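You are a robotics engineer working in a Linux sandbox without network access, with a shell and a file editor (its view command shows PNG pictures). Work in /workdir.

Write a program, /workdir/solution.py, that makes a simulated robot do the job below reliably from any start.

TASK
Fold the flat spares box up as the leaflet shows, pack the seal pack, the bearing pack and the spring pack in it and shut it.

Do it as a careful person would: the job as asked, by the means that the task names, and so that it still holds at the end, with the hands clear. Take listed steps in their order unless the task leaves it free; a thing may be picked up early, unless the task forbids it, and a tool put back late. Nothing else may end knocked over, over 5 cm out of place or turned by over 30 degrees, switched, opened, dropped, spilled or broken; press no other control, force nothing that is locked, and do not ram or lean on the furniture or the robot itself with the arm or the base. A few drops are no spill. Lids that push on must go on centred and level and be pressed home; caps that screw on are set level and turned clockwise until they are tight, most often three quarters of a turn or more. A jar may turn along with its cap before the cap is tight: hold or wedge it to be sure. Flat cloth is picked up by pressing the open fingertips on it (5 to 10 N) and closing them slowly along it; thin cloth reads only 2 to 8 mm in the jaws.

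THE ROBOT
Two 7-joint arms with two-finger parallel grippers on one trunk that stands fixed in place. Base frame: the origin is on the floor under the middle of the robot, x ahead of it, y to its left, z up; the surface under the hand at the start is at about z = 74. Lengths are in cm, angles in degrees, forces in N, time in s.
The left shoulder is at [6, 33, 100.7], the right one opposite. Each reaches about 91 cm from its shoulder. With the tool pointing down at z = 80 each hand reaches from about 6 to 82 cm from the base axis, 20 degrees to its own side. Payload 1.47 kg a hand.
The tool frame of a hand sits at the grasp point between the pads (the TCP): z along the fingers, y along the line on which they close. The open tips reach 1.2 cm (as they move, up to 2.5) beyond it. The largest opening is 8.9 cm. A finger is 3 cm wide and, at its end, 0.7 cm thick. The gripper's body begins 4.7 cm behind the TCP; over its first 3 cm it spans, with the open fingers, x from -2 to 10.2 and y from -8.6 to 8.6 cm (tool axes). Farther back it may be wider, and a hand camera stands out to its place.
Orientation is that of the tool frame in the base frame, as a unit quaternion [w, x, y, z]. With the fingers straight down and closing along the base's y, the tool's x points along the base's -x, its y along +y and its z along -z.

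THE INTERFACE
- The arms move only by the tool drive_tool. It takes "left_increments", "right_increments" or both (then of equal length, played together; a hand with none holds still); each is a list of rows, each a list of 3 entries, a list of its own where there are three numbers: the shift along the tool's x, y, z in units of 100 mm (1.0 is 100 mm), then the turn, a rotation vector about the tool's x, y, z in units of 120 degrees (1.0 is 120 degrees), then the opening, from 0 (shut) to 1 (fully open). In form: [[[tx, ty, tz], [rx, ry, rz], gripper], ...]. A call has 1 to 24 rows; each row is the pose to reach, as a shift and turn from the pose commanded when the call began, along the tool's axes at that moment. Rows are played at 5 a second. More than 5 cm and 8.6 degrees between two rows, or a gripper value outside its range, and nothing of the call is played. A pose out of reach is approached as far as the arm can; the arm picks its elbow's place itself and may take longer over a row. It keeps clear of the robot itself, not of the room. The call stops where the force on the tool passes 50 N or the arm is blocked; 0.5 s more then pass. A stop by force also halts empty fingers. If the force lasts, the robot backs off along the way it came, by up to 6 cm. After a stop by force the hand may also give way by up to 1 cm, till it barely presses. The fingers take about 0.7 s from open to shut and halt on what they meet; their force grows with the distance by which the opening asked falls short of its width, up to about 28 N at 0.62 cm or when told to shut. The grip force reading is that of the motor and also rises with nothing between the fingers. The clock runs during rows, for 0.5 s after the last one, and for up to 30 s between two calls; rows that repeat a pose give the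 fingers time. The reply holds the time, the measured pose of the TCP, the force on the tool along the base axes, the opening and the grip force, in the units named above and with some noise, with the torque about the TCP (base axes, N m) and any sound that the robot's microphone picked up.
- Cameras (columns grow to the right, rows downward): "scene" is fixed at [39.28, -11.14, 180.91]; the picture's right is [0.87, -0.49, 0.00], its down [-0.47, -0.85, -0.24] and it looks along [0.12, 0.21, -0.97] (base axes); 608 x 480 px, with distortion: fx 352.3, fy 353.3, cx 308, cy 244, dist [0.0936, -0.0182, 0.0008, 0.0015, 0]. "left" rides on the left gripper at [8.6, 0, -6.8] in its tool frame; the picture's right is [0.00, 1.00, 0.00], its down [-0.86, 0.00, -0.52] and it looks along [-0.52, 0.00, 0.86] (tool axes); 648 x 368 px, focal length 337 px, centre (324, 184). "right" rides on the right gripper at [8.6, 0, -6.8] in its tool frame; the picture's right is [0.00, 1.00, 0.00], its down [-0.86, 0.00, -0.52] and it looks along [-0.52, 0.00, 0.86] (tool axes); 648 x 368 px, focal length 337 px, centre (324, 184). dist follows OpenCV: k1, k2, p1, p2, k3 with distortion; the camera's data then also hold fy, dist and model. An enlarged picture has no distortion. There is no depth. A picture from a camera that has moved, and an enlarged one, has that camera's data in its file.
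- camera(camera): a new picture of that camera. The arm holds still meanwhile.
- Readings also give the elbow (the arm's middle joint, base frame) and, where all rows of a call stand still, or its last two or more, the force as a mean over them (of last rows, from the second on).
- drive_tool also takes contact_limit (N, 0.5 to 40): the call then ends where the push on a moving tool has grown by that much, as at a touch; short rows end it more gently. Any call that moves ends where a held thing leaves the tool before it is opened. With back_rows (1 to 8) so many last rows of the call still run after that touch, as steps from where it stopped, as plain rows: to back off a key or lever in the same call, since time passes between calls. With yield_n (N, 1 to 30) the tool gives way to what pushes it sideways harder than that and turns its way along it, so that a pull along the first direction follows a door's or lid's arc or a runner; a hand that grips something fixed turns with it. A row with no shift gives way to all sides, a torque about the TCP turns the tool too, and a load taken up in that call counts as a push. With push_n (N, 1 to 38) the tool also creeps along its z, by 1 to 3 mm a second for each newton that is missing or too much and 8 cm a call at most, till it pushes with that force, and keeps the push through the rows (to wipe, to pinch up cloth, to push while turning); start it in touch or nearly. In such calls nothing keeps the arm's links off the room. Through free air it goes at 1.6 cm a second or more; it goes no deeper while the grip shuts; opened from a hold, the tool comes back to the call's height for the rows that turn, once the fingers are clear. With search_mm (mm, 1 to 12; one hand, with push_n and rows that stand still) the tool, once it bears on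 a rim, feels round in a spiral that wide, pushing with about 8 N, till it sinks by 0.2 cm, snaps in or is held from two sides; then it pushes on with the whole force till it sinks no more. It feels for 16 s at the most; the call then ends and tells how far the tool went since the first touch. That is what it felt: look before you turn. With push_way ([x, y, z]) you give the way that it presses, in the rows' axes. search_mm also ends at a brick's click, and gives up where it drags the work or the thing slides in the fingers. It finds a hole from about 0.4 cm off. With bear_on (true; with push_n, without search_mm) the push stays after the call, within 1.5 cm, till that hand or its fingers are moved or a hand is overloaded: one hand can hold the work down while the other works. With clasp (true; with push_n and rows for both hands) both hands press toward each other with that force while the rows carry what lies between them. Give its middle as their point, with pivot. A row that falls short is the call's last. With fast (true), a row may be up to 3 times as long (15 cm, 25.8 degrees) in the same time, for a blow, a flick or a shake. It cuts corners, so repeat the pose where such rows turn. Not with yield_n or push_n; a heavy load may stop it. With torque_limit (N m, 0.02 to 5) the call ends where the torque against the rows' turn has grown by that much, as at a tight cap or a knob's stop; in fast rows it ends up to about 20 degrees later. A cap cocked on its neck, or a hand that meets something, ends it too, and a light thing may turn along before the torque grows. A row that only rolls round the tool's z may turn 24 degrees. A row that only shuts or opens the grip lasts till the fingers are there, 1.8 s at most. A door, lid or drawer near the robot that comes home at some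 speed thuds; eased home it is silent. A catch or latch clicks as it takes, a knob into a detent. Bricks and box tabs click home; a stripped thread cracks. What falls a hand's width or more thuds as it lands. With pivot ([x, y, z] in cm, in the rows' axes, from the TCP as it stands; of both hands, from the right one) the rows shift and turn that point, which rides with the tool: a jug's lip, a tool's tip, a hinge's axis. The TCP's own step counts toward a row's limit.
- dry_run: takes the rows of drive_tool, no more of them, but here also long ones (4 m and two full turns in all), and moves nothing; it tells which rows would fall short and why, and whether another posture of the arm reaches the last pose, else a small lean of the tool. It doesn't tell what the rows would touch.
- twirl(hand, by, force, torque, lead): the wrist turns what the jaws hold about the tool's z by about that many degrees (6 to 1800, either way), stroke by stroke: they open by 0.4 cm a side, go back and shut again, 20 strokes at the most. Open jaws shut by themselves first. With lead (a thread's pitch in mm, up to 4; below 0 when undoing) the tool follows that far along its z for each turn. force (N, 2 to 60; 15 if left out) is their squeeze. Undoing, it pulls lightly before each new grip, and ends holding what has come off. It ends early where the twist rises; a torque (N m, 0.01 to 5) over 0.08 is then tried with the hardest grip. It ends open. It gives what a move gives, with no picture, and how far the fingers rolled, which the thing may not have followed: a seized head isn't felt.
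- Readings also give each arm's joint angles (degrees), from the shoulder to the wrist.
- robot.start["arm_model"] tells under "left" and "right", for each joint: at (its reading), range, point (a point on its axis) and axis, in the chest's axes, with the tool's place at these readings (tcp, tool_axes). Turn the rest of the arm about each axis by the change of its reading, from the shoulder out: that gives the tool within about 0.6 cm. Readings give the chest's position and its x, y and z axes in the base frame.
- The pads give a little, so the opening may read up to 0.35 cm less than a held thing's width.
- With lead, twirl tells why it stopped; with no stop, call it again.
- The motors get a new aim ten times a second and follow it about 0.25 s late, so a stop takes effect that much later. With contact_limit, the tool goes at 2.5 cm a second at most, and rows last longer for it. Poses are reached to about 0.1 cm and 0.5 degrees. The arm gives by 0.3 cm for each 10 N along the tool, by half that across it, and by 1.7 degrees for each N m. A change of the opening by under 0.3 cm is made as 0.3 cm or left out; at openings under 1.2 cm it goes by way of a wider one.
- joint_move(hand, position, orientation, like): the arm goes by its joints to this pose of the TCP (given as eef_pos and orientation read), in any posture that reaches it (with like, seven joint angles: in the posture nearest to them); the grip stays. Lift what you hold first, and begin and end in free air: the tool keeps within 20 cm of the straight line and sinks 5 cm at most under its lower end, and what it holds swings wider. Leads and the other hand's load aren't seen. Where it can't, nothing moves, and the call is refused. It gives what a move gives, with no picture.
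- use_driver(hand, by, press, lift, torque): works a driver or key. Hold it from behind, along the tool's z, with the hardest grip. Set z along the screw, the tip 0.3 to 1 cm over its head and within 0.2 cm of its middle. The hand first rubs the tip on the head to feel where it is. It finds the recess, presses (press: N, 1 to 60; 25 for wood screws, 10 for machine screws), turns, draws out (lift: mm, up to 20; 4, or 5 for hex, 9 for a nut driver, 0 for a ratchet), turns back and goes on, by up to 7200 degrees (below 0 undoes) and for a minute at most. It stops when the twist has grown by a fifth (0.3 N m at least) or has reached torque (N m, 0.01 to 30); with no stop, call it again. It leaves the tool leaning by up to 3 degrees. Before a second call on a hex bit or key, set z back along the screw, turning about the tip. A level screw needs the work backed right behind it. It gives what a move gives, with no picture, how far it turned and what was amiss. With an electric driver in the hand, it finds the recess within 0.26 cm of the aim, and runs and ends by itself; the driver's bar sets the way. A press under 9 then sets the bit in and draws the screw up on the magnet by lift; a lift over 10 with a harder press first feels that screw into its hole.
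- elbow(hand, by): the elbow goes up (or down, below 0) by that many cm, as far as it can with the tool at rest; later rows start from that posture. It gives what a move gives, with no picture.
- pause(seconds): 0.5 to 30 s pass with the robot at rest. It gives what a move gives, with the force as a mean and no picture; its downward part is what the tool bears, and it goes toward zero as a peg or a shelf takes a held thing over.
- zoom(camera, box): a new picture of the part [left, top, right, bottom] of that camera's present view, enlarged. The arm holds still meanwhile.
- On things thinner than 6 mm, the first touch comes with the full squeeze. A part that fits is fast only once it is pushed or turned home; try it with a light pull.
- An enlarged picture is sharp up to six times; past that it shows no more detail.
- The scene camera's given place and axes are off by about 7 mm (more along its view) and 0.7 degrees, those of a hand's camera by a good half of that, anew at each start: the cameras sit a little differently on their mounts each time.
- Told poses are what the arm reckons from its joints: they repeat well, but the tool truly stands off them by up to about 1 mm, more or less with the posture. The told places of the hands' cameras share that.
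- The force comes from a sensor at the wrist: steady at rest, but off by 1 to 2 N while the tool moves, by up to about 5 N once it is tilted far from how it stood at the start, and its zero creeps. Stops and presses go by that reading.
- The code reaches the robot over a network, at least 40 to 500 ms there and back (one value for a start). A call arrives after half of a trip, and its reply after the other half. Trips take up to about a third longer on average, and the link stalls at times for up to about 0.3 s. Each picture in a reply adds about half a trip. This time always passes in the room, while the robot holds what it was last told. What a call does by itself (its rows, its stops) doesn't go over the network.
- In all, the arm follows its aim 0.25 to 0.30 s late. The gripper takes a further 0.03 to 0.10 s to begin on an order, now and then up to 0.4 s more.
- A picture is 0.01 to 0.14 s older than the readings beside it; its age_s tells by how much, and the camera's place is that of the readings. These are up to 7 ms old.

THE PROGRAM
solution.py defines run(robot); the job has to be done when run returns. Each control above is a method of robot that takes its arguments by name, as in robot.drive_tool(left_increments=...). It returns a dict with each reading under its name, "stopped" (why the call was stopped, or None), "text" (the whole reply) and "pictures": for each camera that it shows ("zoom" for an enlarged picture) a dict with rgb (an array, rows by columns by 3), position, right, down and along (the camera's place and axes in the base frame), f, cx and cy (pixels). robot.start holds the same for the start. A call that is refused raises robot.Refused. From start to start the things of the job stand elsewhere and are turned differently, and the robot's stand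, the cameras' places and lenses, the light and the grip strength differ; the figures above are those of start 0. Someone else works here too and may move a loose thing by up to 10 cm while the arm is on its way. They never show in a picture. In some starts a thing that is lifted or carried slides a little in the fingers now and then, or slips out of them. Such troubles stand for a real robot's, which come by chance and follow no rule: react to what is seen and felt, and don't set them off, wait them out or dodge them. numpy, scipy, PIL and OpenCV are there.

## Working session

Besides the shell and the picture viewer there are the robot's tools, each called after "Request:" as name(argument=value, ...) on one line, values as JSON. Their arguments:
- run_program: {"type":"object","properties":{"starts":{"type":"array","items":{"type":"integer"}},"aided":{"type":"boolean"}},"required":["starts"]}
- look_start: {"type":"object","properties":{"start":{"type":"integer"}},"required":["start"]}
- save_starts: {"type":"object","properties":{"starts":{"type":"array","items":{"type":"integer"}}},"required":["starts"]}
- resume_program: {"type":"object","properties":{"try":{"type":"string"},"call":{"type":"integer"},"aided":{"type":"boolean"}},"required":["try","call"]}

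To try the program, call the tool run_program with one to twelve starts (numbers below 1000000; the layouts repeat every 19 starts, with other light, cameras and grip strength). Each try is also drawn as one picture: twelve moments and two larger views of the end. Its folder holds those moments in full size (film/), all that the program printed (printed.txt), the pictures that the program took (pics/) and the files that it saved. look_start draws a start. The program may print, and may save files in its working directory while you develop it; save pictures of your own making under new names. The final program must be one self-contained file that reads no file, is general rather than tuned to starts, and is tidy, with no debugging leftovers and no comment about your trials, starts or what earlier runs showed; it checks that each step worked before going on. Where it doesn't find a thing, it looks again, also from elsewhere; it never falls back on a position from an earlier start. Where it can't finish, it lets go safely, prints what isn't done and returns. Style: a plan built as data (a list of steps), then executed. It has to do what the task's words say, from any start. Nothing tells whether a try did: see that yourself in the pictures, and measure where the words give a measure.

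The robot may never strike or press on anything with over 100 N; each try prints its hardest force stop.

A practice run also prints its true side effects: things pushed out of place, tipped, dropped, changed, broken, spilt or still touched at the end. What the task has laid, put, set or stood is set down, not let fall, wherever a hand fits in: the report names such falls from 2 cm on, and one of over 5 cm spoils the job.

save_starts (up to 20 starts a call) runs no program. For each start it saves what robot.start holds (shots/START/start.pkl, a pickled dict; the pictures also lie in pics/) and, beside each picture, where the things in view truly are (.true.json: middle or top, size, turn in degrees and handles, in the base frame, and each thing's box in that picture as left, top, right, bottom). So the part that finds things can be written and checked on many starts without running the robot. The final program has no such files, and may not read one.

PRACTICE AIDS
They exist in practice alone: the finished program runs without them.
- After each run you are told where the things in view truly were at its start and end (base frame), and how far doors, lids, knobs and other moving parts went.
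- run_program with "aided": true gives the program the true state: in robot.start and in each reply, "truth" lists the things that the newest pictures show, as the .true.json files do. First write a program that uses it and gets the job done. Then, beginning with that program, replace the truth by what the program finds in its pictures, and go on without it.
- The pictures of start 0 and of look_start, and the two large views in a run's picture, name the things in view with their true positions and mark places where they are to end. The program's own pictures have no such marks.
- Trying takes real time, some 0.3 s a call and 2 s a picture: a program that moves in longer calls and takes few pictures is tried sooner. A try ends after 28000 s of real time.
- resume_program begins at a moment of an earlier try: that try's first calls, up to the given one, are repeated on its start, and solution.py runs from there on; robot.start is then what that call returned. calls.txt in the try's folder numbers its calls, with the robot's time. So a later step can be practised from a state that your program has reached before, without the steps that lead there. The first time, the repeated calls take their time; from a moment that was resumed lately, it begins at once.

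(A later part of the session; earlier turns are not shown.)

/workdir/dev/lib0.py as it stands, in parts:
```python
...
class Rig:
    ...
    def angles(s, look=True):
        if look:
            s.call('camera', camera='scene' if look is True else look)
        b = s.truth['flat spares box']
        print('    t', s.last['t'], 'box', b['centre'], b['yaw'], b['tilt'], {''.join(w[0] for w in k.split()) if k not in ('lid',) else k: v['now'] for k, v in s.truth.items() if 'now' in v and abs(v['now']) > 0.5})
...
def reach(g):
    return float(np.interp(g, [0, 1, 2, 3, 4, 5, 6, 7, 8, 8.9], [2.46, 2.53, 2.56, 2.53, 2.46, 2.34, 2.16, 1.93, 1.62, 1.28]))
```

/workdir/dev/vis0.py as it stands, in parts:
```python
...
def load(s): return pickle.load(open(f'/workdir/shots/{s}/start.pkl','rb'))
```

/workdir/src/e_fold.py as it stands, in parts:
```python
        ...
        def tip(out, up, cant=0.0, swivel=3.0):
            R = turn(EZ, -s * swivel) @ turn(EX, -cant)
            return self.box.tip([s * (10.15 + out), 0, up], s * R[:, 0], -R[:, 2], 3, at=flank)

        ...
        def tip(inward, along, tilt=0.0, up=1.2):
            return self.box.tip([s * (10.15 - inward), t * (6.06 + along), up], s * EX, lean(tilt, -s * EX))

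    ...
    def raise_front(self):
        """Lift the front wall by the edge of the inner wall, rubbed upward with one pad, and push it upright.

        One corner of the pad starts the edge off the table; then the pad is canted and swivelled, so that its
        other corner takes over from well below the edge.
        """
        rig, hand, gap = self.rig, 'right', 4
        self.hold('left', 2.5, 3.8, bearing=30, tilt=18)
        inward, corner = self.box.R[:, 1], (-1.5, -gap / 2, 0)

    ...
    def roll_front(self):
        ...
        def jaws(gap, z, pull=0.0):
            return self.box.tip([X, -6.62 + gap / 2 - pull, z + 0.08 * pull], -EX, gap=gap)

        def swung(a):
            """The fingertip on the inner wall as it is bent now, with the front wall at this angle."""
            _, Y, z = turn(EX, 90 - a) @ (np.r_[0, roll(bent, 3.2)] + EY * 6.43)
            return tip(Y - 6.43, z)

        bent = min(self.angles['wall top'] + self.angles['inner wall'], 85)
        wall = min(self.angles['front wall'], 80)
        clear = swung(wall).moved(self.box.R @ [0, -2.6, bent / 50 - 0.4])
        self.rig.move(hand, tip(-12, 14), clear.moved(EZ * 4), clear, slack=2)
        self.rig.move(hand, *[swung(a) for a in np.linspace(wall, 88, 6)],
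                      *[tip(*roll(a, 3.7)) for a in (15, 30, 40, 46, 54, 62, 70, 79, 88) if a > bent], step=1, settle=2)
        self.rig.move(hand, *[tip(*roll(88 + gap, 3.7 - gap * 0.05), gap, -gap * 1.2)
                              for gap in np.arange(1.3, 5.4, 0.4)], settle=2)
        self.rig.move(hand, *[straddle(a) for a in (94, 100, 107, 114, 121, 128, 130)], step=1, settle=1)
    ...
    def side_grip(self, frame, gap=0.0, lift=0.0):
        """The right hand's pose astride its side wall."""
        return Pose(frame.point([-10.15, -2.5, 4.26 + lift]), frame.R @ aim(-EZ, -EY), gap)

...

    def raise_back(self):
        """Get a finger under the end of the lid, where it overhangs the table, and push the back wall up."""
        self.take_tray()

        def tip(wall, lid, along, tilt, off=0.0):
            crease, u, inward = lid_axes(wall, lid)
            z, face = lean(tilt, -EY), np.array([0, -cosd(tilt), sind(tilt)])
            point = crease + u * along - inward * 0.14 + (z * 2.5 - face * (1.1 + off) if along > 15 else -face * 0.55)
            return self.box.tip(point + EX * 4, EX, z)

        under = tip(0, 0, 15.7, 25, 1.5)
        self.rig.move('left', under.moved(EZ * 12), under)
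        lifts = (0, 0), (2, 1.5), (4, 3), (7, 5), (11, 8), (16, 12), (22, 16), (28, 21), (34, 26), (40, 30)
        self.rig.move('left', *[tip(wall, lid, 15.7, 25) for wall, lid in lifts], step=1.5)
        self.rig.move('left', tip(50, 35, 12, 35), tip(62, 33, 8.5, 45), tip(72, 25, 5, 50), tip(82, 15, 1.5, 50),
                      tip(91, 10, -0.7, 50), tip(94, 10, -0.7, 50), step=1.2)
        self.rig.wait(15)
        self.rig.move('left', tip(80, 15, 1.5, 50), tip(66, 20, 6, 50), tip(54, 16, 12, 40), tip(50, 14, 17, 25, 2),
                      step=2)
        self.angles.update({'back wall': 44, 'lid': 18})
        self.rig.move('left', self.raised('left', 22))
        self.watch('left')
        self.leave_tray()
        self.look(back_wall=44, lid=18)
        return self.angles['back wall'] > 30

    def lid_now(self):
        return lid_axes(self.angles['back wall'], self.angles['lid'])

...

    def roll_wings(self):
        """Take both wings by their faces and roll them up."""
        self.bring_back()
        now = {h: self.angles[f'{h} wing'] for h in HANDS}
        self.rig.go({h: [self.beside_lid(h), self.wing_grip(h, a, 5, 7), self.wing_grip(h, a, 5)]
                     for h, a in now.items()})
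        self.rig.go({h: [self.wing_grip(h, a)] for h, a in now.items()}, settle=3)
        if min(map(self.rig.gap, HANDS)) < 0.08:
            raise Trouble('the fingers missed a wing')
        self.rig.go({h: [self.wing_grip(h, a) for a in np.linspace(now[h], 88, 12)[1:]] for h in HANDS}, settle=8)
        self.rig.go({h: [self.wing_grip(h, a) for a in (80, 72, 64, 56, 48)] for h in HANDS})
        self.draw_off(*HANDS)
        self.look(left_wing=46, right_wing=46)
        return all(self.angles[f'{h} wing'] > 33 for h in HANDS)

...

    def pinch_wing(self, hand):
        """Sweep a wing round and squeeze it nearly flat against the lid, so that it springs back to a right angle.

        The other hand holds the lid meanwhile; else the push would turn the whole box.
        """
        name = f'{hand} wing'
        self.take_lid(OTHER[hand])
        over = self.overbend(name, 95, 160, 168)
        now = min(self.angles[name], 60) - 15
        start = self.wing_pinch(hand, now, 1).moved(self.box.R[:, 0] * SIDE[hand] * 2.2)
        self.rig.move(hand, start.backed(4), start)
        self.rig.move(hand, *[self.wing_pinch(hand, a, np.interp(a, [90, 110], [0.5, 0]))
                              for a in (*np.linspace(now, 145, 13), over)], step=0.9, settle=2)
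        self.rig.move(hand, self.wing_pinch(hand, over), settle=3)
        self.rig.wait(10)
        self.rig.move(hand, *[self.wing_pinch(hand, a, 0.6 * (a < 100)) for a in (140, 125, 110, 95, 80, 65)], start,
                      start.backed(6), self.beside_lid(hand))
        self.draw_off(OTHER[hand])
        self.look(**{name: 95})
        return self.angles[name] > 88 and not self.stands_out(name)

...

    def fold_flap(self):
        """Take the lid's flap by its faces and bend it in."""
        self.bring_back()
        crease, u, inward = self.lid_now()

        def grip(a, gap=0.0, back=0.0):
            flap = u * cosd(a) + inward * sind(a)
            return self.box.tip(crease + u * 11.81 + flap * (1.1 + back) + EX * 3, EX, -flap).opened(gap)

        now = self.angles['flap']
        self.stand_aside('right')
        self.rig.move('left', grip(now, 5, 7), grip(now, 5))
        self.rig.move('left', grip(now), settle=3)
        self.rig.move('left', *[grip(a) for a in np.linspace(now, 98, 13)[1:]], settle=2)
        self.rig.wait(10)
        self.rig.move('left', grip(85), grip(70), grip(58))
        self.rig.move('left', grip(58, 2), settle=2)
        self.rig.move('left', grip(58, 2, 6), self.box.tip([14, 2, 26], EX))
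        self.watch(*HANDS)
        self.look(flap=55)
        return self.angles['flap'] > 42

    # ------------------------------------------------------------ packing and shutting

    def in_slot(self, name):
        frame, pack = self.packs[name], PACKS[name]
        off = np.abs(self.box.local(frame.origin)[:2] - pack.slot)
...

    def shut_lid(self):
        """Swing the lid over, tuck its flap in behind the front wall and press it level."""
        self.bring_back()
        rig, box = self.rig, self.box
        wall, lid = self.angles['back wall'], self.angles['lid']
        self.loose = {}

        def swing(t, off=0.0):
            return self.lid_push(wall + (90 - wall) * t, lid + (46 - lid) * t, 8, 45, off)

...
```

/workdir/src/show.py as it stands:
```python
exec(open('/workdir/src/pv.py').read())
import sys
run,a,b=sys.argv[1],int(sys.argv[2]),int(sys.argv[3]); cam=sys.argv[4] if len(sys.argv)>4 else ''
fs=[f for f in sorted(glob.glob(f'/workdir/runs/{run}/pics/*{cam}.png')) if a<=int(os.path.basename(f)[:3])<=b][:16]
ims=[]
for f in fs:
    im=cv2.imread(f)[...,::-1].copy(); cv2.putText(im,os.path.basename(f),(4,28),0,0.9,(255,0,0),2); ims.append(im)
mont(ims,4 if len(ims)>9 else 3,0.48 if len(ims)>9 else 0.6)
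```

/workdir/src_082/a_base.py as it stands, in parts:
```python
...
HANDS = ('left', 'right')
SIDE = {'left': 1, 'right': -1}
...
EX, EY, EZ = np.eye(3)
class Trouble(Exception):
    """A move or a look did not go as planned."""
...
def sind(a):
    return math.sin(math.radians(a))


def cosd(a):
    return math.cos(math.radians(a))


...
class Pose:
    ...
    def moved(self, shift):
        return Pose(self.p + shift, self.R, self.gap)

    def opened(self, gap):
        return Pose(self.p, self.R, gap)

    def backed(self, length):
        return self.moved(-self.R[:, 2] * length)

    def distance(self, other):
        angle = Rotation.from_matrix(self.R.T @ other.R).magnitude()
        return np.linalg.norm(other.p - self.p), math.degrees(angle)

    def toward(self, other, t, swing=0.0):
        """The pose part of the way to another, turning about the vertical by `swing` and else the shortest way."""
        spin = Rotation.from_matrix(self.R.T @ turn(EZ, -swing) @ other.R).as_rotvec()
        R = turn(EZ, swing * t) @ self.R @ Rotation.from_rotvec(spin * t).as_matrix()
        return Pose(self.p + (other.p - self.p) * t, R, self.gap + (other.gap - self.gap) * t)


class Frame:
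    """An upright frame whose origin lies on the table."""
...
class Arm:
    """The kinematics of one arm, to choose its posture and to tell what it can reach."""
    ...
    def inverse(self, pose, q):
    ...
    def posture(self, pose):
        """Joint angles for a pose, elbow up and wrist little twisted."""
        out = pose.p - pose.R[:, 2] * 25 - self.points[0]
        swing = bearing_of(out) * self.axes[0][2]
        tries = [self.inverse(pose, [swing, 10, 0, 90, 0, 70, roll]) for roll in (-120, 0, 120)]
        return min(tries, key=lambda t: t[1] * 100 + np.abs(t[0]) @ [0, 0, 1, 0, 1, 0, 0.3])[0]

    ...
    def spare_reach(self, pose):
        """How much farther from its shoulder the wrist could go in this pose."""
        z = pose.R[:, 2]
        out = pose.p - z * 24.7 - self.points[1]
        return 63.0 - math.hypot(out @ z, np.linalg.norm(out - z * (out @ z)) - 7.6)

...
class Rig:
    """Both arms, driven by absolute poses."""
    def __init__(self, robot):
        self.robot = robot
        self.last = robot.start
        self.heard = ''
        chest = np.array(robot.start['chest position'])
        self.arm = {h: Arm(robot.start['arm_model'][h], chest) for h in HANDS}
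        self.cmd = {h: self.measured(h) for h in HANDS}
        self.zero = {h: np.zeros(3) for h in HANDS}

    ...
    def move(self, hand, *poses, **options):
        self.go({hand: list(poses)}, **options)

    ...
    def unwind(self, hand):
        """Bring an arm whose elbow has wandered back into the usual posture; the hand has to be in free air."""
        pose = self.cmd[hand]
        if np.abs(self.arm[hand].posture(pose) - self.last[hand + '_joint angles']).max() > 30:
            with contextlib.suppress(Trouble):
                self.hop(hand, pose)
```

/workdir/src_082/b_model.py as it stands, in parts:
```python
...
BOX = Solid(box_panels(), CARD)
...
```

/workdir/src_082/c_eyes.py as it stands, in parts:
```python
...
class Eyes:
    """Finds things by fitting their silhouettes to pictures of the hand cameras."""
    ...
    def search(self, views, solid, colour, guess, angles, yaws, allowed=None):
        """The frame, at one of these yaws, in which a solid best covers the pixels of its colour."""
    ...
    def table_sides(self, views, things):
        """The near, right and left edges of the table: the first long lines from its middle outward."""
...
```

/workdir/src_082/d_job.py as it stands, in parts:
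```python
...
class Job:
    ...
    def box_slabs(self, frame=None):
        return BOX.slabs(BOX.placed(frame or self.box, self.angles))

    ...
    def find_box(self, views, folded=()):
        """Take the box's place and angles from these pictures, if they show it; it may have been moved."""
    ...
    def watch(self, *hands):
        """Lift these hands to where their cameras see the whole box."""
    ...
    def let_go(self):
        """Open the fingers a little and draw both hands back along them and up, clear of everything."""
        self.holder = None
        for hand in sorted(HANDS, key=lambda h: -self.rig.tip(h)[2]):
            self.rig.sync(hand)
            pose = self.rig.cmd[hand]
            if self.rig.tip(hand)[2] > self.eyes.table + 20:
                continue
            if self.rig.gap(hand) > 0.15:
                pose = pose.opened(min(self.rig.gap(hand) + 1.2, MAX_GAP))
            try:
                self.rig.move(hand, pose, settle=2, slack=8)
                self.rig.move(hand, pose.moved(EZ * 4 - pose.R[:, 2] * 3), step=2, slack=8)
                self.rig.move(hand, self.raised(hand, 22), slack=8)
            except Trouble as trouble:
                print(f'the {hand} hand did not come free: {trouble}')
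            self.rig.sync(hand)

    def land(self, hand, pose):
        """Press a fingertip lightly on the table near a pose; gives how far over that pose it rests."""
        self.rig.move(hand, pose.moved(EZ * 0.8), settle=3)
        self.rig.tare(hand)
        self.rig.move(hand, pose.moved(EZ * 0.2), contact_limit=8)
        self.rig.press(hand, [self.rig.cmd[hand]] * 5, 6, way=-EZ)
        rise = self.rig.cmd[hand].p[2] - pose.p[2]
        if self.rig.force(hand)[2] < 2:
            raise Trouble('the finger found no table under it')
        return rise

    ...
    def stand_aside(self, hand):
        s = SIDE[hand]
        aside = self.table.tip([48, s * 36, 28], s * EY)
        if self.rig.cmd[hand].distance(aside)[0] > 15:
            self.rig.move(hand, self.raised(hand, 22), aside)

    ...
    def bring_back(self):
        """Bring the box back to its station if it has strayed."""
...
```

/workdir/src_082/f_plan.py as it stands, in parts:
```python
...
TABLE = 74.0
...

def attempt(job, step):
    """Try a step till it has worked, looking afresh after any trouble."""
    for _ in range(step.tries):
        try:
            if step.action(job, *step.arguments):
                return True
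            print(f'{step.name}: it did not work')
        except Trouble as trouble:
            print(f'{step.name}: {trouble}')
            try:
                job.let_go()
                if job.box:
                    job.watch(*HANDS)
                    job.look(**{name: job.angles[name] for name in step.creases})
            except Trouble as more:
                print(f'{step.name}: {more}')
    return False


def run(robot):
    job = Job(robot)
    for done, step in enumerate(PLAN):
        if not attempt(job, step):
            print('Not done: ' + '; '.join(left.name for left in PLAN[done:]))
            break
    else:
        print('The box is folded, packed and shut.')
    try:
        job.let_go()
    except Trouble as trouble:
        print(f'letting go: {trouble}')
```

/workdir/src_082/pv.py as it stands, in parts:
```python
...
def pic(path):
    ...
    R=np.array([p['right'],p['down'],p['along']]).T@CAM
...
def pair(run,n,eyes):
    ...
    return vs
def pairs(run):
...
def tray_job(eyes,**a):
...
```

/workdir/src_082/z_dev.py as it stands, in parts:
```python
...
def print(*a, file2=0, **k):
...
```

```bash
cd /workdir/runs; python3 - <<'E'
import glob,pickle,re,collections
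d=collections.defaultdict(list)
for f in sorted(glob.glob('0[67]*_start*/states.pkl')):
    try: S=pickle.load(open(f,'rb'))
    except Exception as e: continue
    k=[n for n in S if 'aside' in n]
    if not k: continue
    j=pickle.loads(S[k[0]])['job']; s=int(re.search(r'start(\d+)',f).group(1))
    d[s%19].append((s,round(float(j['sides'][0]),1)))
for k in sorted(d): print(k,sorted(set(d[k])))
E
```

```text
0 [(19, 36.1)]
1 [(20, 31.1), (39, 32.1)]
2 [(21, 36.7), (40, 36.5)]
3 [(22, 41.5), (41, 40.9)]
4 [(23, 41.7), (23, 41.9)]
5 [(24, 36.3), (43, 36.3)]
6 [(25, 36.9), (44, 36.5)]
7 [(26, 31.5), (45, 31.3)]
8 [(27, 36.3), (27, 36.5)]
9 [(28, 35.9)]
10 [(29, 31.9), (48, 31.3)]
11 [(30, 41.1)]
12 [(31, 40.7)]
13 [(32, 40.9)]
14 [(33, 45.7), (52, 46.5)]
15 [(34, 36.3), (53, 36.5)]
16 [(35, 31.7)]
17 [(36, 31.7)]
18 [(37, 36.3), (56, 36.7)]
```

```bash
cd /workdir/src; cat off.py; cat > /tmp/a.py <<'E'
exec(open('/workdir/src/pv.py').read())
run='084_start223'
print(pairs(run))
for n in pairs(run)[:2]+[p for p in pairs(run) if 230<p<312]:
    p,pose=pic(f'/workdir/runs/{run}/pics/{n:03d}_left.png'); print(n,pose.p.round(1))
E
./py /tmp/a.py; ./py show.py 084_start223 240 312
```

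```text
import sys; sys.path.insert(0,'/workdir/src')
for f in ('a_base.py','b_model.py','c_eyes.py'): exec(open('/workdir/src/'+f).read())
from vz import data, mont
import time
np.set_printoptions(precision=2, suppress=True, linewidth=200)
def mkview(d,eyes): return View(d['pic'],d['hand'],{h:Pose(*d['pose'][h]) for h in HANDS},eyes)
def tname(n):
    n=n.replace('flat spares box ','').replace('lid wing','wing').replace('lid flap','flap')
    return n.replace('left','@').replace('right','left').replace('@','right')
def tr(ds):
    T={}
    for d in ds:
        for t in d['truth'] or []: T[tname(t['name'])]=t
    return T
def overlay(v,d,solid,colour,fit):
    im=d['pic']['rgb'].copy(); pl=solid.placed(fit.frame,fit.angles)
    im[(v.clear<0.5)]=im[(v.clear<0.5)]//2+np.uint8([0,0,70])
    keep,n,found=v.edges(solid,pl,colour,4); P=v.project(solid.rim(pl)[0])[keep]
    for p,f in zip(P,found): cv2.circle(im,tuple(np.int32(p*8).tolist()),10,(0,255,0) if abs(f)<1.5 else (255,0,0),-1,shift=3)
    return im
def eyes_at(D,i):
    e=Eyes(None,74.0)
    L=[d['look'] for d in D[:i+1] if 'look' in d] or [d['look'] for d in D if 'look' in d][:1]; e.mount,e.white=L[-1]['mount'],dict(L[-1]['white']); return e
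exec(open('/workdir/src/d_job.py').read()+open('/workdir/src/e_fold.py').read()); TABLE=74.0
def job_at(D,i):
    j=object.__new__(Job); j.eyes=eyes_at(D,i); L=([d['look'] for d in D[:i+1] if 'look' in d] or [d['look'] for d in D if 'look' in d][:1])[-1]
    j.box=L['box'] and Frame(*L['box']); j.angles={**dict.fromkeys(BOX.hinges,0.0),**L['angles']}; j.loose=dict(L['loose']); j.packs={}; j.sides=[30,-55,55]; return j
[6, 9, 39, 42, 52, 62, 72, 82, 92, 102, 105, 108, 112, 115, 118, 122, 129, 141, 150, 158, 171, 179, 188, 198, 204, 212, 221, 230, 237, 245, 260, 274, 282, 290, 304, 314, 328, 343, 356, 359, 362, 375, 378, 381, 384, 387, 390, 400, 403, 406]
6 [ 56.1  34.  109.3]
9 [ 56.1  41.5 109.2]
237 [54.6 -7.9 76.9]
245 [50.9 -8.3 76.9]
260 [51.1 -8.5 77. ]
274 [51.1 -8.5 77. ]
282 [49.4  3.5 98.6]
290 [49.5  7.9 98.5]
304 [ 49.4   8.1 105.2]
```

View /tmp/m.png

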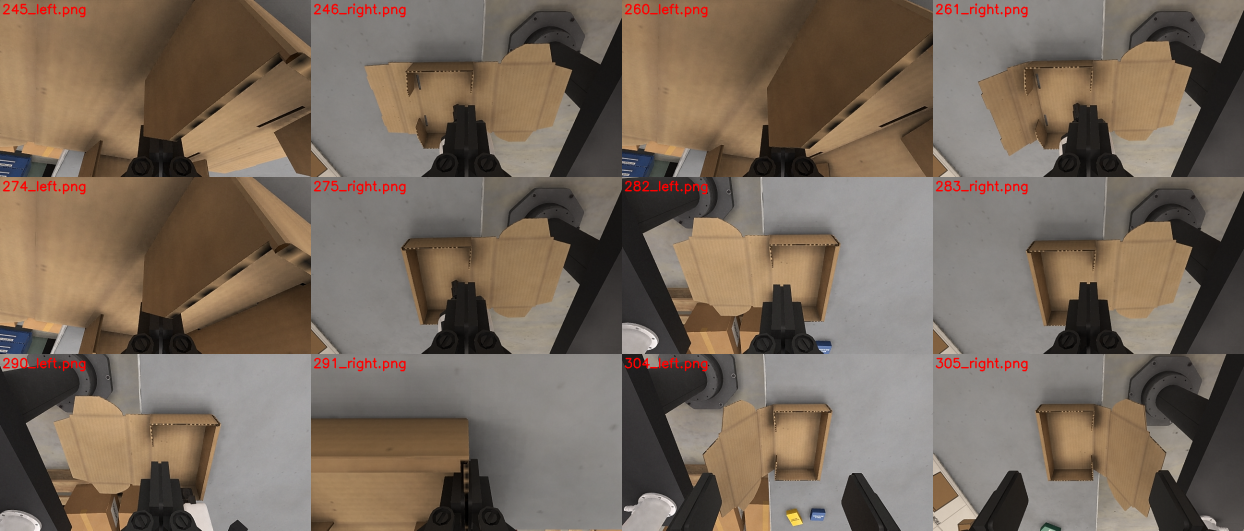

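```bash
cd /workdir/src; cat > /tmp/a.py <<'E'
exec(open('/workdir/src/pv.py').read())
run='084_start223'
eyes=Eyes(None,74.0)
vs=pair(run,6,eyes)+pair(run,9,eyes)
j=tray_job(eyes); j.box=None; j.angles=dict.fromkeys(BOX.hinges,0.0); j.loose={}
print(j.find_box(vs), j.box.origin, j.box.yaw); print('sides',eyes.table_sides(vs,j.box_slabs()))
for n,a in ((304,{}),(314,dict(left_wing=46,right_wing=46)),(328,dict(left_wing=95,right_wing=46)),(343,dict(left_wing=95,right_wing=95))):
    vs=pair(run,n,eyes); j=tray_job(eyes,**a); ok=j.find_box(vs)
    p,pose=pic(f'/workdir/runs/{run}/pics/{n:03d}_left.png')
    print(n,pose.p.round(1),ok,j.box.origin,round(j.box.yaw,1),{k:round(v) for k,v in j.angles.items() if k in('back wall','lid','left wing','right wing','flap')})
E
./py /tmp/a.py; cd ../runs/084_start223; ls film; ls pics | tr '\n' ' ' | cut -c2500-
```

```text
True [63.53  0.97 74.  ] -13.582362563600867
sides [np.float64(46.5), np.float64(-62.5), np.float64(55.7)]
304 [ 49.4   8.1 105.2] True [54.48 -5.84 74.  ] 91.6 {'back wall': 43, 'lid': 19, 'flap': 0, 'left wing': 3, 'right wing': -7}
314 [ 49.5   8.  105.2] True [54.57 -6.   74.  ] 90.9 {'back wall': 45, 'lid': 17, 'flap': 0, 'left wing': 47, 'right wing': 43}
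328 [ 49.7   8.  105.2] True [54.69 -6.42 74.  ] 90.5 {'back wall': 47, 'lid': 14, 'flap': 0, 'left wing': 96, 'right wing': 43}
343 [ 49.7   7.5 105.3] True [54.91 -6.51 74.  ] 90.3 {'back wall': 45, 'lid': 17, 'flap': 0, 'left wing': 96, 'right wing': 91}
00_0s.png
01_25s.png
02_64s.png
03_90s.png
04_114s.png
05_147s.png
06_221s.png
07_293s.png
08_365s.png
09_455s.png
10_643s.png
11_738s.png
left.json 378_left.png 379_right.json 379_right.png 381_left.json 381_left.png 382_right.json 382_right.png 384_left.json 384_left.png 385_right.json 385_right.png 387_left.json 387_left.png 388_right.json 388_right.png 390_left.json 390_left.png 391_right.json 391_right.png 400_left.json 400_left.png 401_right.json 401_right.png 403_left.json 403_left.png 404_right.json 404_right.png 406_left.json 406_left.png 407_right.json 407_right.png 
```

```bash
cd /workdir/src; cat > kin.py <<'E'
"""reach margins of the lid phase"""
import sys,pickle
for f in ('a_base.py','b_model.py','c_eyes.py'): exec(open('/workdir/src/'+f).read())
exec(open('/workdir/src/d_job.py').read()+open('/workdir/src/e_fold.py').read()); TABLE=74.0
st=pickle.load(open('/workdir/shots/0/start.pkl','rb'))
class FR(Rig):
    def __init__(s):
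        chest=np.array(st['chest position']); s.arm={h:Arm(st['arm_model'][h],chest) for h in HANDS}
        s.last=dict(st); s.cmd={h:Rig.measured(s,h) for h in HANDS}; s.zero={h:np.zeros(3) for h in HANDS}; s.heard='click click'; s.rec=[]
        s.q={h:np.array(st[h+'_joint angles']) for h in HANDS}
    def measured(s,h): return s.cmd[h]
    def gap(s,h): return max(s.cmd[h].gap,0.2)
    def force(s,h): return np.zeros(3)
    def wait(s,t): pass
    def unwind(s,h): s.q[h]=s.arm[h].posture(s.cmd[h])
    def go(s,ways,slack=0.4,**k):
        for h,w in ways.items():
            for p in w:
                a=s.cmd[h]; n=max(1,int(max(a.distance(p)[0]/6,a.distance(p)[1]/20)))
                sw=s.arm[h].swing(a,p)
                for i in range(n): s.q[h],e=s.arm[h].inverse(a.toward(p,(i+1)/n,sw),s.q[h])
                s.cmd[h]=p
                lim=np.minimum(s.q[h]-s.arm[h].limits[:,0],s.arm[h].limits[:,1]-s.q[h])
                if slack<1: s.rec.append((h,s.arm[h].spare_reach(p),e,lim.min(),int(lim.argmin())+1,s.q[h][3]))
class E: table=74.0
def job(x,y,yaw):
    j=object.__new__(Job); j.rig=FR(); j.eyes=E; j.box=j.station=Frame(x,y,74,yaw); j.holder=None; j.bent={}; j.loose={}; j.sides=[x-8,-55,55]; j.packs={}
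    j.angles={**dict.fromkeys(BOX.hinges,0.0),'front wall':89.5,'wall top':81,'inner wall':98,'back wall':45,'lid':17}
    def look(**e): j.angles.update({k.replace('_',' '):v for k,v in e.items()})
    j.look=look; j.stands_out=lambda n:False; j.on_show=lambda:[]; j.take_tray=lambda:j.rig.move('right',j.side_grip(j.box,3,10),j.side_grip(j.box))
    j.watch(*HANDS); j.rig.rec.clear(); return j
def report(j,name):
    o=name.ljust(12)
    for h in HANDS:
        r=[x for x in j.rig.rec if x[0]==h]
        if r: m=min(r,key=lambda x:x[3]); o+=' | %s spare %5.1f err %.1f j4min %3.0f lim j%d %3.0f'%(h[0],min(x[1] for x in r),max(x[2] for x in r),min(x[5] for x in r),m[4],m[3])
    print(o); j.rig.rec.clear()
if __name__=='__main__':
    for x,y,yaw in ((53.5,-6,90),(54.9,-6.5,90),(57,-8,96),(57,-4,84)):
        print(x,y,yaw); j=job(x,y,yaw)
        for n,a in (('raise_back',()),('roll_wings',()),('pinch_wing',('left',)),('pinch_wing',('right',)),('fold_flap',()),('shut_lid',())):
            getattr(j,n)(*a); report(j,n)
E
./py kin.py
```

```text
53.5 -6 90
raise_back   | l spare  26.5 err 6.3 j4min 133 lim j7   2 | r spare  16.2 err 0.0 j4min 111 lim j4  66
roll_wings   | l spare  22.2 err 0.0 j4min 126 lim j4  16 | r spare  25.4 err 0.0 j4min 133 lim j4   5
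pinch_wing   | l spare  22.2 err 0.0 j4min 126 lim j4   7 | r spare  40.0 err 0.0 j4min 161 lim j4  17
pinch_wing   | l spare  30.9 err 2.5 j4min 141 lim j7   2 | r spare  25.4 err 0.0 j4min 133 lim j4  10
fold_flap    | l spare  -1.5 err 1.1 j4min  34 lim j7   2 | r spare  15.9 err 0.0 j4min 110 lim j4  65
shut_lid     | l spare  18.1 err 13.2 j4min 113 lim j7   2 | r spare   1.8 err 0.0 j4min  62 lim j4  65
54.9 -6.5 90
raise_back   | l spare  25.6 err 17.1 j4min 128 lim j7   2 | r spare  15.1 err 0.0 j4min 108 lim j4  69
roll_wings   | l spare  21.0 err 0.0 j4min 123 lim j7   8 | r spare  24.4 err 0.0 j4min 130 lim j4   7
pinch_wing   | l spare  21.0 err 0.0 j4min 123 lim j4   9 | r spare  39.4 err 0.0 j4min 160 lim j4  18
pinch_wing   | l spare  29.7 err 1.8 j4min 138 lim j7   2 | r spare  24.4 err 0.0 j4min 130 lim j4  13
fold_flap    | l spare  -2.9 err 2.1 j4min  26 lim j7   2 | r spare  15.0 err 0.0 j4min 108 lim j4  65
shut_lid     | l spare  16.8 err 12.8 j4min 110 lim j7   2 | r spare   0.7 err 0.0 j4min  56 lim j4  59
57 -8 96
raise_back   | l spare  21.1 err 15.7 j4min 120 lim j7   2 | r spare  12.5 err 0.0 j4min 101 lim j4  76
roll_wings   | l spare  19.8 err 4.2 j4min 120 lim j7   2 | r spare  21.3 err 0.0 j4min 123 lim j4  13
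pinch_wing   | l spare  19.8 err 20.0 j4min  87 lim j2   2 | r spare  39.6 err 0.0 j4min 162 lim j4  17
pinch_wing   | l spare  25.3 err 3.0 j4min 130 lim j7   2 | r spare  21.3 err 0.0 j4min 123 lim j4  26
fold_flap    | l spare  -4.1 err 40.0 j4min  -1 lim j7   2
shut_lid     | l spare  13.4 err 11.0 j4min 101 lim j7   2 | r spare  -1.3 err 0.0 j4min  38 lim j4  41
57 -4 84
raise_back   | l spare  28.7 err 16.5 j4min 132 lim j7   2 | r spare  13.4 err 0.0 j4min 104 lim j4  73
roll_wings   | l spare  19.1 err 0.0 j4min 118 lim j4  19 | r spare  23.7 err 0.0 j4min 129 lim j4  10
pinch_wing   | l spare  19.1 err 0.0 j4min 118 lim j4  24 | r spare  34.7 err 0.7 j4min 148 lim j7   2
pinch_wing   | l spare  31.9 err 0.0 j4min 144 lim j7  18 | r spare  23.7 err 0.0 j4min 129 lim j4   7
fold_flap    | l spare  -5.0 err 39.6 j4min  -1 lim j4   2 | r spare  12.6 err 0.0 j4min 101 lim j4  65
shut_lid     | l spare  17.7 err 13.2 j4min 112 lim j7   2 | r spare  -1.4 err 0.0 j4min  36 lim j4  39
```

```bash
cd /workdir/src; cat > /tmp/a.py <<'E'
__name__='x'
exec(open('/workdir/src/kin.py').read())
for x,y,yaw in ((53.5,-6,90),(56.5,-8,97),(56.5,-8,83),(56.5,-4,83),(51,-6,90)):
  print(x,y,yaw)
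  for hand,tilt in (('left',0),('left',15),('left',25),('left',35),('right',0),('right',15),('right',25)):
    j=job(x,y,yaw); s=SIDE[hand]; crease,u,inward=j.lid_now(); arm=j.rig.arm[hand]
    def grip(a,gap=0.0,back=0.0):
        flap=u*cosd(a)+inward*sind(a)
        return j.box.tip(crease+u*11.81+flap*(1.1+1.5*sind(tilt))+EX*s*3,s*EX,-flap*cosd(tilt)-s*EX*sind(tilt)).opened(gap).backed(back)
    P=[grip(0,5,7),grip(0)]+[grip(a) for a in np.linspace(0,98,13)[1:]]+[grip(85),grip(70),grip(58),grip(58,2,6)]
    q=arm.posture(j.rig.cmd[hand]); Q=[];Es=[]
    a=j.rig.cmd[hand]
    for t in np.linspace(0,1,8): q,e=arm.inverse(a.toward(P[0],t),q)
    for p in P: q,e=arm.inverse(p,q); Q.append(q); Es.append(e)
    Q=np.array(Q)
    print('  ',hand,tilt,'spare %.1f err %.1f'%(min(arm.spare_reach(p) for p in P),max(Es)),' '.join('%d..%d'%(Q[:,k].min(),Q[:,k].max()) for k in range(7)))
print(j.rig.arm['left'].limits.tolist())
j=job(54.9,-6.5,90); j.angles['flap']=55; j.shut_lid(); print([(h[0],round(s,1)) for h,s,*_ in j.rig.rec if h=='right'])
E
./py /tmp/a.py
```

```text
53.5 -6 90
   left 0 spare -1.5 err 1.1 26..59 -12..72 0..7 32..136 -39..33 37..133 122..173
   left 15 spare 3.3 err 0.0 20..48 -24..54 0..6 66..150 -38..39 14..115 115..169
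   left 25 spare 6.8 err 0.0 17..52 -29..47 -3..9 79..160 -17..45 -1..106 106..148
   left 35 spare 10.7 err 0.0 14..79 -31..41 -38..6 91..166 -20..64 -14..99 73..141
   right 0 spare 3.1 err 0.0 18..44 -34..52 0..6 66..156 -34..22 30..126 111..161
   right 15 spare 6.7 err 0.0 11..37 -48..45 -2..5 80..166 -9..31 11..116 104..133
   right 25 spare 9.6 err 0.0 7..45 -53..40 -8..3 89..172 8..36 2..111 94..112
56.5 -8 97
   left 0 spare -3.5 err 3.5 18..63 0..84 -4..47 23..123 -37..34 43..128 130..173
   left 15 spare 2.0 err 2.9 19..51 -12..58 0..8 59..138 -43..43 21..111 122..173
   left 25 spare 5.9 err 4.3 16..49 -17..49 0..8 76..149 -52..49 5..101 114..173
   left 35 spare 10.1 err 0.0 14..120 -19..42 -65..8 89..158 0..56 -14..93 92..138
   right 0 spare -0.3 err 0.0 18..32 -38..63 0..7 47..159 -25..15 20..137 103..137
   right 15 spare 2.2 err 0.0 10..34 -45..55 -4..3 62..165 6..24 10..127 93..110
   right 25 spare 4.4 err 0.0 6..44 -47..50 -16..3 71..167 23..37 10..121 69..111
56.5 -8 83
   left 0 spare -6.6 err 29.0 24..53 -11..99 0..32 -1..135 -39..21 31..152 118..165
   left 15 spare -2.5 err 40.4 21..46 -20..111 0..16 -1..149 -24..39 9..154 110..151
   left 25 spare 0.8 err 0.0 17..58 -23..62 -7..8 53..155 11..41 0..118 91..127
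   left 35 spare 4.3 err 0.0 14..62 -25..53 -17..7 70..157 40..91 8..108 35..123
   right 0 spare 2.2 err 0.0 14..43 -27..55 0..5 62..150 -37..26 33..126 114..169
   right 15 spare 6.2 err 0.0 7..34 -40..46 -2..7 78..162 -19..34 11..115 108..146
   right 25 spare 9.4 err 0.0 4..41 -46..41 -7..4 88..169 3..39 0..109 98..121
56.5 -4 83
   left 0 spare -4.8 err 32.2 23..48 -18..103 0..21 -1..141 -38..23 28..159 114..161
   left 15 spare -1.0 err 0.0 19..43 -27..69 -1..7 39..154 -14..34 7..130 106..134
   left 25 spare 2.0 err 0.0 15..60 -30..58 -13..6 60..159 15..39 0..118 85..122
   left 35 spare 5.4 err 0.0 11..54 -31..50 -16..6 74..161 38..88 12..110 34..119
   right 0 spare 1.1 err 0.4 17..48 -20..59 0..5 55..144 -39..29 35..126 118..173
   right 15 spare 5.5 err 0.0 11..39 -33..48 -1..8 75..157 -29..37 12..114 111..160
   right 25 spare 8.9 err 0.0 7..44 -39..42 -5..5 86..166 -3..42 -1..107 102..133
51 -6 90
   left 0 spare 0.7 err 1.9 27..61 -14..61 0..6 53..138 -39..32 39..125 122..173
   left 15 spare 5.6 err 0.1 21..51 -27..48 0..6 75..152 -38..39 16..111 115..173
   left 25 spare 9.2 err 0.0 18..53 -33..42 -3..12 87..162 -21..45 -1..104 107..154
   left 35 spare 13.1 err 0.0 15..86 -36..37 -32..5 98..169 -16..55 -14..97 85..142
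   right 0 spare 5.5 err 0.0 19..48 -38..47 0..6 76..158 -33..23 32..121 111..163
   right 15 spare 9.2 err 0.0 12..41 -54..40 -2..5 88..170 -11..31 13..113 105..137
   right 25 spare 12.1 err 0.0 8..44 -61..36 -7..3 96..175 5..37 4..108 96..116
[[-175.0, 175.0], [-116.0, 118.0], [-175.0, 175.0], [-3.0, 181.0], [-175.0, 175.0], [-95.0, 178.0], [-175.0, 175.0]]
[('r', 7.6), ('r', 0.7), ('r', 1.2), ('r', 1.2), ('r', 1.2), ('r', 1.2), ('r', 1.2), ('r', 1.2), ('r', 1.2), ('r', 1.1), ('r', 3.2), ('r', 4.8), ('r', 7.3), ('r', 8.2), ('r', 7.1), ('r', 6.4), ('r', 4.4), ('r', 2.8), ('r', 3.2), ('r', 3.6), ('r', 3.7), ('r', 3.7), ('r', 3.6), ('r', 2.7), ('r', 0.7)]
```

```bash
cd /workdir/src; python3 - <<'E'
import re
s=open('e_fold.py').read()
a=s.index('    def fold_flap(self):'); b=s.index('    # ------------------------------------------------------------ packing and shutting')
s=s[:a]+'''    def fold_flap(self):
        """Take the lid's flap by its faces and bend it in; the hand leans to its own side, to stay within reach."""
        self.bring_back()
        rig, now = self.rig, self.angles['flap']
        crease, u, inward = self.lid_now()

        def grip(a, gap=0.0, back=0.0):
            flap = u * cosd(a) + inward * sind(a)
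            point = crease + u * 11.81 + flap * 1.4 - EX * 2.5
            return self.box.tip(point, -EX, EX * sind(15) - flap * cosd(15)).opened(gap).backed(back)

        self.stand_aside('left')
        rig.move('right', grip(now, 5, 7), grip(now, 5))
        rig.move('right', grip(now), settle=3)
        if rig.gap('right') < 0.08:
            raise Trouble('the fingers missed the flap')
        rig.move('right', *[grip(a) for a in np.linspace(now, 98, 13)[1:]], settle=2)
        rig.wait(10)
        rig.move('right', grip(85), grip(70), grip(58))
        rig.move('right', grip(58, 2), settle=2)
        rig.move('right', grip(58, 2, 6), self.box.tip([-14, 2, 26], -EX))
        self.watch(*HANDS)
        self.look(flap=55)
        return self.angles['flap'] > 42

'''+s[b:]
open('e_fold.py','w').write(s)
s=open('d_job.py').read()
s=s.replace("""                self.rig.move(hand, pose.moved(EZ * 4 - pose.R[:, 2] * 3), step=2, slack=8)
""","""                self.rig.move(hand, pose.backed(6.5), step=2, slack=8)
""")
s=s.replace("""    def land(self, hand, pose):""","""    def recover(self, creases):
        \"\"\"Get both hands clear and find the box afresh; these creases may stand at any angle.\"\"\"
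        self.let_go()
        if self.box:
            self.watch(*HANDS)
            self.look(**{name: self.angles[name] for name in creases})

    def land(self, hand, pose):""")
open('d_job.py','w').write(s)
s=open('f_plan.py').read()
a=s.index('def attempt(job, step):'); b=s.index('def run(robot):')
s=s[:a]+'''def attempt(job, step):
    """Try a step till it has worked. After any trouble it is only tried again once the box has been seen afresh."""
    troubled = False
    for _ in range(step.tries):
        try:
            if troubled:
                job.recover(step.creases)
                troubled = False
            if step.action(job, *step.arguments):
                return True
            print(f'{step.name}: it did not work')
        except Trouble as trouble:
            print(f'{step.name}: {trouble}')
            troubled = True
    return False


'''+s[b:]
open('f_plan.py','w').write(s)
E
diff -r ../src_082 . | grep -v "^Only"| head -150; ./py kin.py | grep -E "^5|flap"; python3 -c "
import pickle;S=pickle.load(open('/workdir/runs/075_start43/states.pkl','rb'))
for n in S: print(n,pickle.loads(S[n])['call'])" | tail -12
```

```text
diff -r ../src_082/d_job.py ./d_job.py
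196c196
<                 self.rig.move(hand, pose.moved(EZ * 4 - pose.R[:, 2] * 3), step=2, slack=8)
---
>                 self.rig.move(hand, pose.backed(6.5), step=2, slack=8)
200a201,207
> 
>     def recover(self, creases):
>         """Get both hands clear and find the box afresh; these creases may stand at any angle."""
>         self.let_go()
>         if self.box:
>             self.watch(*HANDS)
>             self.look(**{name: self.angles[name] for name in creases})
diff -r ../src_082/e_fold.py ./e_fold.py
355c355
<         """Take the lid's flap by its faces and bend it in."""
---
>         """Take the lid's flap by its faces and bend it in; the hand leans to its own side, to stay within reach."""
356a357
>         rig, now = self.rig, self.angles['flap']
361c362,363
<             return self.box.tip(crease + u * 11.81 + flap * (1.1 + back) + EX * 3, EX, -flap).opened(gap)
---
>             point = crease + u * 11.81 + flap * 1.4 - EX * 2.5
>             return self.box.tip(point, -EX, EX * sind(15) - flap * cosd(15)).opened(gap).backed(back)
363,371c365,374
<         now = self.angles['flap']
<         self.stand_aside('right')
<         self.rig.move('left', grip(now, 5, 7), grip(now, 5))
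<         self.rig.move('left', grip(now), settle=3)
<         self.rig.move('left', *[grip(a) for a in np.linspace(now, 98, 13)[1:]], settle=2)
<         self.rig.wait(10)
<         self.rig.move('left', grip(85), grip(70), grip(58))
<         self.rig.move('left', grip(58, 2), settle=2)
<         self.rig.move('left', grip(58, 2, 6), self.box.tip([14, 2, 26], EX))
---
>         self.stand_aside('left')
>         rig.move('right', grip(now, 5, 7), grip(now, 5))
>         rig.move('right', grip(now), settle=3)
>         if rig.gap('right') < 0.08:
>             raise Trouble('the fingers missed the flap')
>         rig.move('right', *[grip(a) for a in np.linspace(now, 98, 13)[1:]], settle=2)
>         rig.wait(10)
>         rig.move('right', grip(85), grip(70), grip(58))
>         rig.move('right', grip(58, 2), settle=2)
>         rig.move('right', grip(58, 2, 6), self.box.tip([-14, 2, 26], -EX))
diff -r ../src_082/f_plan.py ./f_plan.py
40c40,41
<     """Try a step till it has worked, looking afresh after any trouble."""
---
>     """Try a step till it has worked. After any trouble it is only tried again once the box has been seen afresh."""
>     troubled = False
42a44,46
>             if troubled:
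>                 job.recover(step.creases)
>                 troubled = False
48,54c52
<             try:
<                 job.let_go()
<                 if job.box:
<                     job.watch(*HANDS)
<                     job.look(**{name: job.angles[name] for name in step.creases})
<             except Trouble as more:
<                 print(f'{step.name}: {more}')
---
>             troubled = True
53.5 -6 90
fold_flap    | l spare  12.0 err 0.0 j4min 100 lim j7  55 | r spare   6.8 err 0.0 j4min  81 lim j4  15
54.9 -6.5 90
fold_flap    | l spare  10.8 err 0.0 j4min  96 lim j7  55 | r spare   5.5 err 0.0 j4min  76 lim j4  16
57 -8 96
fold_flap    | l spare   8.5 err 0.0 j4min  89 lim j7  54 | r spare   2.0 err 0.0 j4min  61 lim j4  16
57 -4 84
fold_flap    | l spare  10.5 err 0.0 j4min  95 lim j7  59 | r spare   4.7 err 0.0 j4min  73 lim j7  16
fold the left front ear in 105
fold the left back ear in 113
stand the left side upright 121
fold the right front ear in 127
fold the right back ear in 142
stand the right side upright 150
fold the front wall up 156
roll the inner wall over the ears 196
press its tabs into the slots 211
fold the back wall and the lid up 219
fold the wings up 239
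fold the left wing in 248
```

```bash
cd /workdir/src; cat > x_a.py <<'E'
TRACE, CHUNK, SHOW, CAMS, BELOW, LAST = ('flap in',), 4, ('lid', 'bw', 'f'), ('scene',), 19, 'flap in'
E
./mk 075_start43 "left wing in" x_a.py x_trace.py
```

```text
fold the left wing in call 248
```

Request:
resume_program(try="075_start43", call=248, aided=true)

```text
start 43: the program ran to its end; ended at 622 s after 47 calls; force stops 0; side effects: none; picture: runs/085_start43/film.png
truly, at the start (base frame, cm): flat spares box middle [57.4, -5.0, 74.1], turned 124.0 degrees; seal pack middle [46.1, 15.2, 74.9], turned -5.0 degrees; flat spares box inside top [57.3, -5.1, 74.3], turned 124.0 degrees; bearing pack middle [60.8, -35.2, 74.9], turned -108.0 degrees; spring pack middle [73.5, -37.0, 74.9], turned 8.0 degrees; flat spares box right side middle [50.3, 5.4, 74.1], turned to 0.0 degrees (shut 90.0, open 0.0); flat spares box right back ear middle [43.1, 0.4, 74.1], turned to 0.0 degrees (shut 90.0, open 0.0); flat spares box right front ear middle [57.8, 10.5, 74.1], turned to -0.0 degrees (shut 90.0, open 0.0); flat spares box right lid wing middle [36.6, -5.4, 74.1], turned to 0.0 degrees (shut 90.0, open 0.0); flat spares box back wall middle [50.2, -10.0, 74.1], turned to -0.0 degrees (shut 90.0, open 0.0); flat spares box left lid wing middle [49.6, -24.3, 74.1], turned to 0.0 degrees (shut 90.0, open 0.0); flat spares box front wall middle [64.7, 0.0, 74.1], turned to -0.0 degrees (shut 90.0, open 0.0); flat spares box lid middle [43.3, -14.7, 74.1], turned to -0.0 degrees (shut 90.0, open 0.0); flat spares box left back ear middle [57.3, -20.3, 74.1], turned to 0.0 degrees (shut 90.0, open 0.0); flat spares box wall top middle [67.0, 1.6, 74.1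], turned to -0.0 degrees (shut 90.0, open 0.0); flat spares box lid flap middle [36.9, -19.1, 74.1], turned to 0.0 degrees (shut 90.0, open 0.0)
truly, at the end (base frame, cm): flat spares box middle [53.4, -6.6, 74.1], turned 88.0 degrees; seal pack middle [46.1, 15.2, 74.9], turned -5.0 degrees; flat spares box inside top [53.3, -6.6, 74.3], turned 88.0 degrees; bearing pack middle [60.8, -35.2, 74.9], turned -108.0 degrees; spring pack middle [73.5, -37.0, 74.9], turned 8.0 degrees; flat spares box right lid wing middle [42.0, 3.3, 83.6], turned to 95.1 degrees (shut 90.0, open 0.0); flat spares box left lid wing middle [41.4, -16.0, 83.6], turned to 88.9 degrees (shut 90.0, open 0.0); flat spares box lid flap middle [38.0, -6.1, 89.3], turned to 53.3 degrees (shut 90.0, open 0.0); flat spares box lid middle [40.4, -6.2, 82.4], turned to 16.8 degrees (shut 90.0, open 0.0); flat spares box left side middle [53.1, -16.7, 76.6], turned to 90.5 degrees (shut 90.0, open 0.0); flat spares box right side middle [53.7, 3.5, 76.6], turned to 90.1 degrees (shut 90.0, open 0.0); flat spares box right back ear middle [47.8, 1.0, 76.5], turned to 93.6 degrees (shut 90.0, open 0.0); flat spares box left back ear middle [47.3, -13.9, 76.5], turned to 93.4 degrees (shut 90.0, open 0.0); flat spares box wall top middle [59.5, -6.8, 79.0], turned to 80.7 degrees (shut 90.0, open 0.0); flat spares box back wall middle [45.2, -6.4, 75.8], turned to 41.9 degrees (shut 90.0, open 0.0); flat spares box inner wall middle [59.1, -6.8, 76.7], turned to 98.3 degrees (shut 90.0, open 0.0)
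truly, parts that move: flat spares box right side turns from 90 (shut) to 0 (open) degrees: 0 at the start, 0 to 148.2 on the way, 90.1 at the end; flat spares box right back ear turns from 90 (shut) to 0 (open) degrees: 0 at the start, -34.9 to 157.6 on the way, 93.6 at the end; flat spares box right front ear turns from 90 (shut) to 0 (open) degrees: -0 at the start, -34.9 to 149.6 on the way, 89.6 at the end; flat spares box right lid wing turns from 90 (shut) to 0 (open) degrees: 0 at the start, -0.6 to 158.9 on the way, 95.1 at the end; flat spares box back wall turns from 90 (shut) to 0 (open) degrees: -0 at the start, -0.5 to 84.8 on the way, 41.9 at the end; flat spares box left lid wing turns from 90 (shut) to 0 (open) degrees: 0 at the start, 0 to 150.6 on the way, 88.9 at the end; flat spares box front wall turns from 90 (shut) to 0 (open) degrees: -0 at the start, -0 to 91.6 on the way, 89.5 at the end; flat spares box lid turns from 90 (shut) to 0 (open) degrees: -0 at the start, -0.1 to 27.3 on the way, 16.8 at the end
```

```bash
cd /workdir; tail -22 runs/085_start43/log.txt
```

```text
[248] t=517 fold the left wing in
   [253] STOP stopped in row 18 (left hand): the held thing left the tool; the commanded pose is now the measured one
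  [261] look 0.97/412 at 53.6 -6.7 89 err -0.20 -0.01 0.0 | wt 81(+0) lid 16(-2) ls 90(-1) lw 95(+2) lfe 90(-0) lbe 94(+2) rs 90(-1) rw 47(-1) rfe 90(-0) rbe 94(+1)
[261] t=550 fold the right wing in
  [274] look 0.97/428 at 53.7 -6.7 89 err -0.18 0.04 0.1 | rw 89(+1)
[274] t=586 fold the flap in
  T277  r [-2.7 16.7 15. ] g5.0 F[-0.  0.  1.] bw 44 lid 15 f 0 box [ 0.2 -0. ] -0
  T279  r [-2.7 16.6 14.9] g0.3 F[-0.  0.  1.] bw 44 lid 15 f 0 box [ 0.1 -0. ] -1
  T281  r [-2.7 15.8 15.3] g0.3 F[-0. -1.  2.] bw 40 lid 24 f 28 box [0.2 0.5] -1
  T283  r [-2.7 15.1 15. ] g0.3 F[-2.  1.  5.] bw 38 lid 27 f 59 box [-0.   0.8] -1
  T285  r [-2.7 14.6 14.4] g0.3 F[-4.  1.  6.] bw 39 lid 27 f 92 box [-0.  1.] -1
  T288  r [-2.7 15.2 15. ] g0.3 F[-2. -1.  1.] bw 42 lid 19 f 57 box [0.1 0.3] -1
  T290  r [-2.7 15.3 14.9] g2.0 F[-2. -1.  1.] bw 42 lid 17 f 53 box [0.1 0.3] -1
  [295] look 0.91/481 at 53.4 -6.8 88 err -0.16 0.02 -0.1 | iw 98(-0) bw 42(+2) f 53(+1)
```

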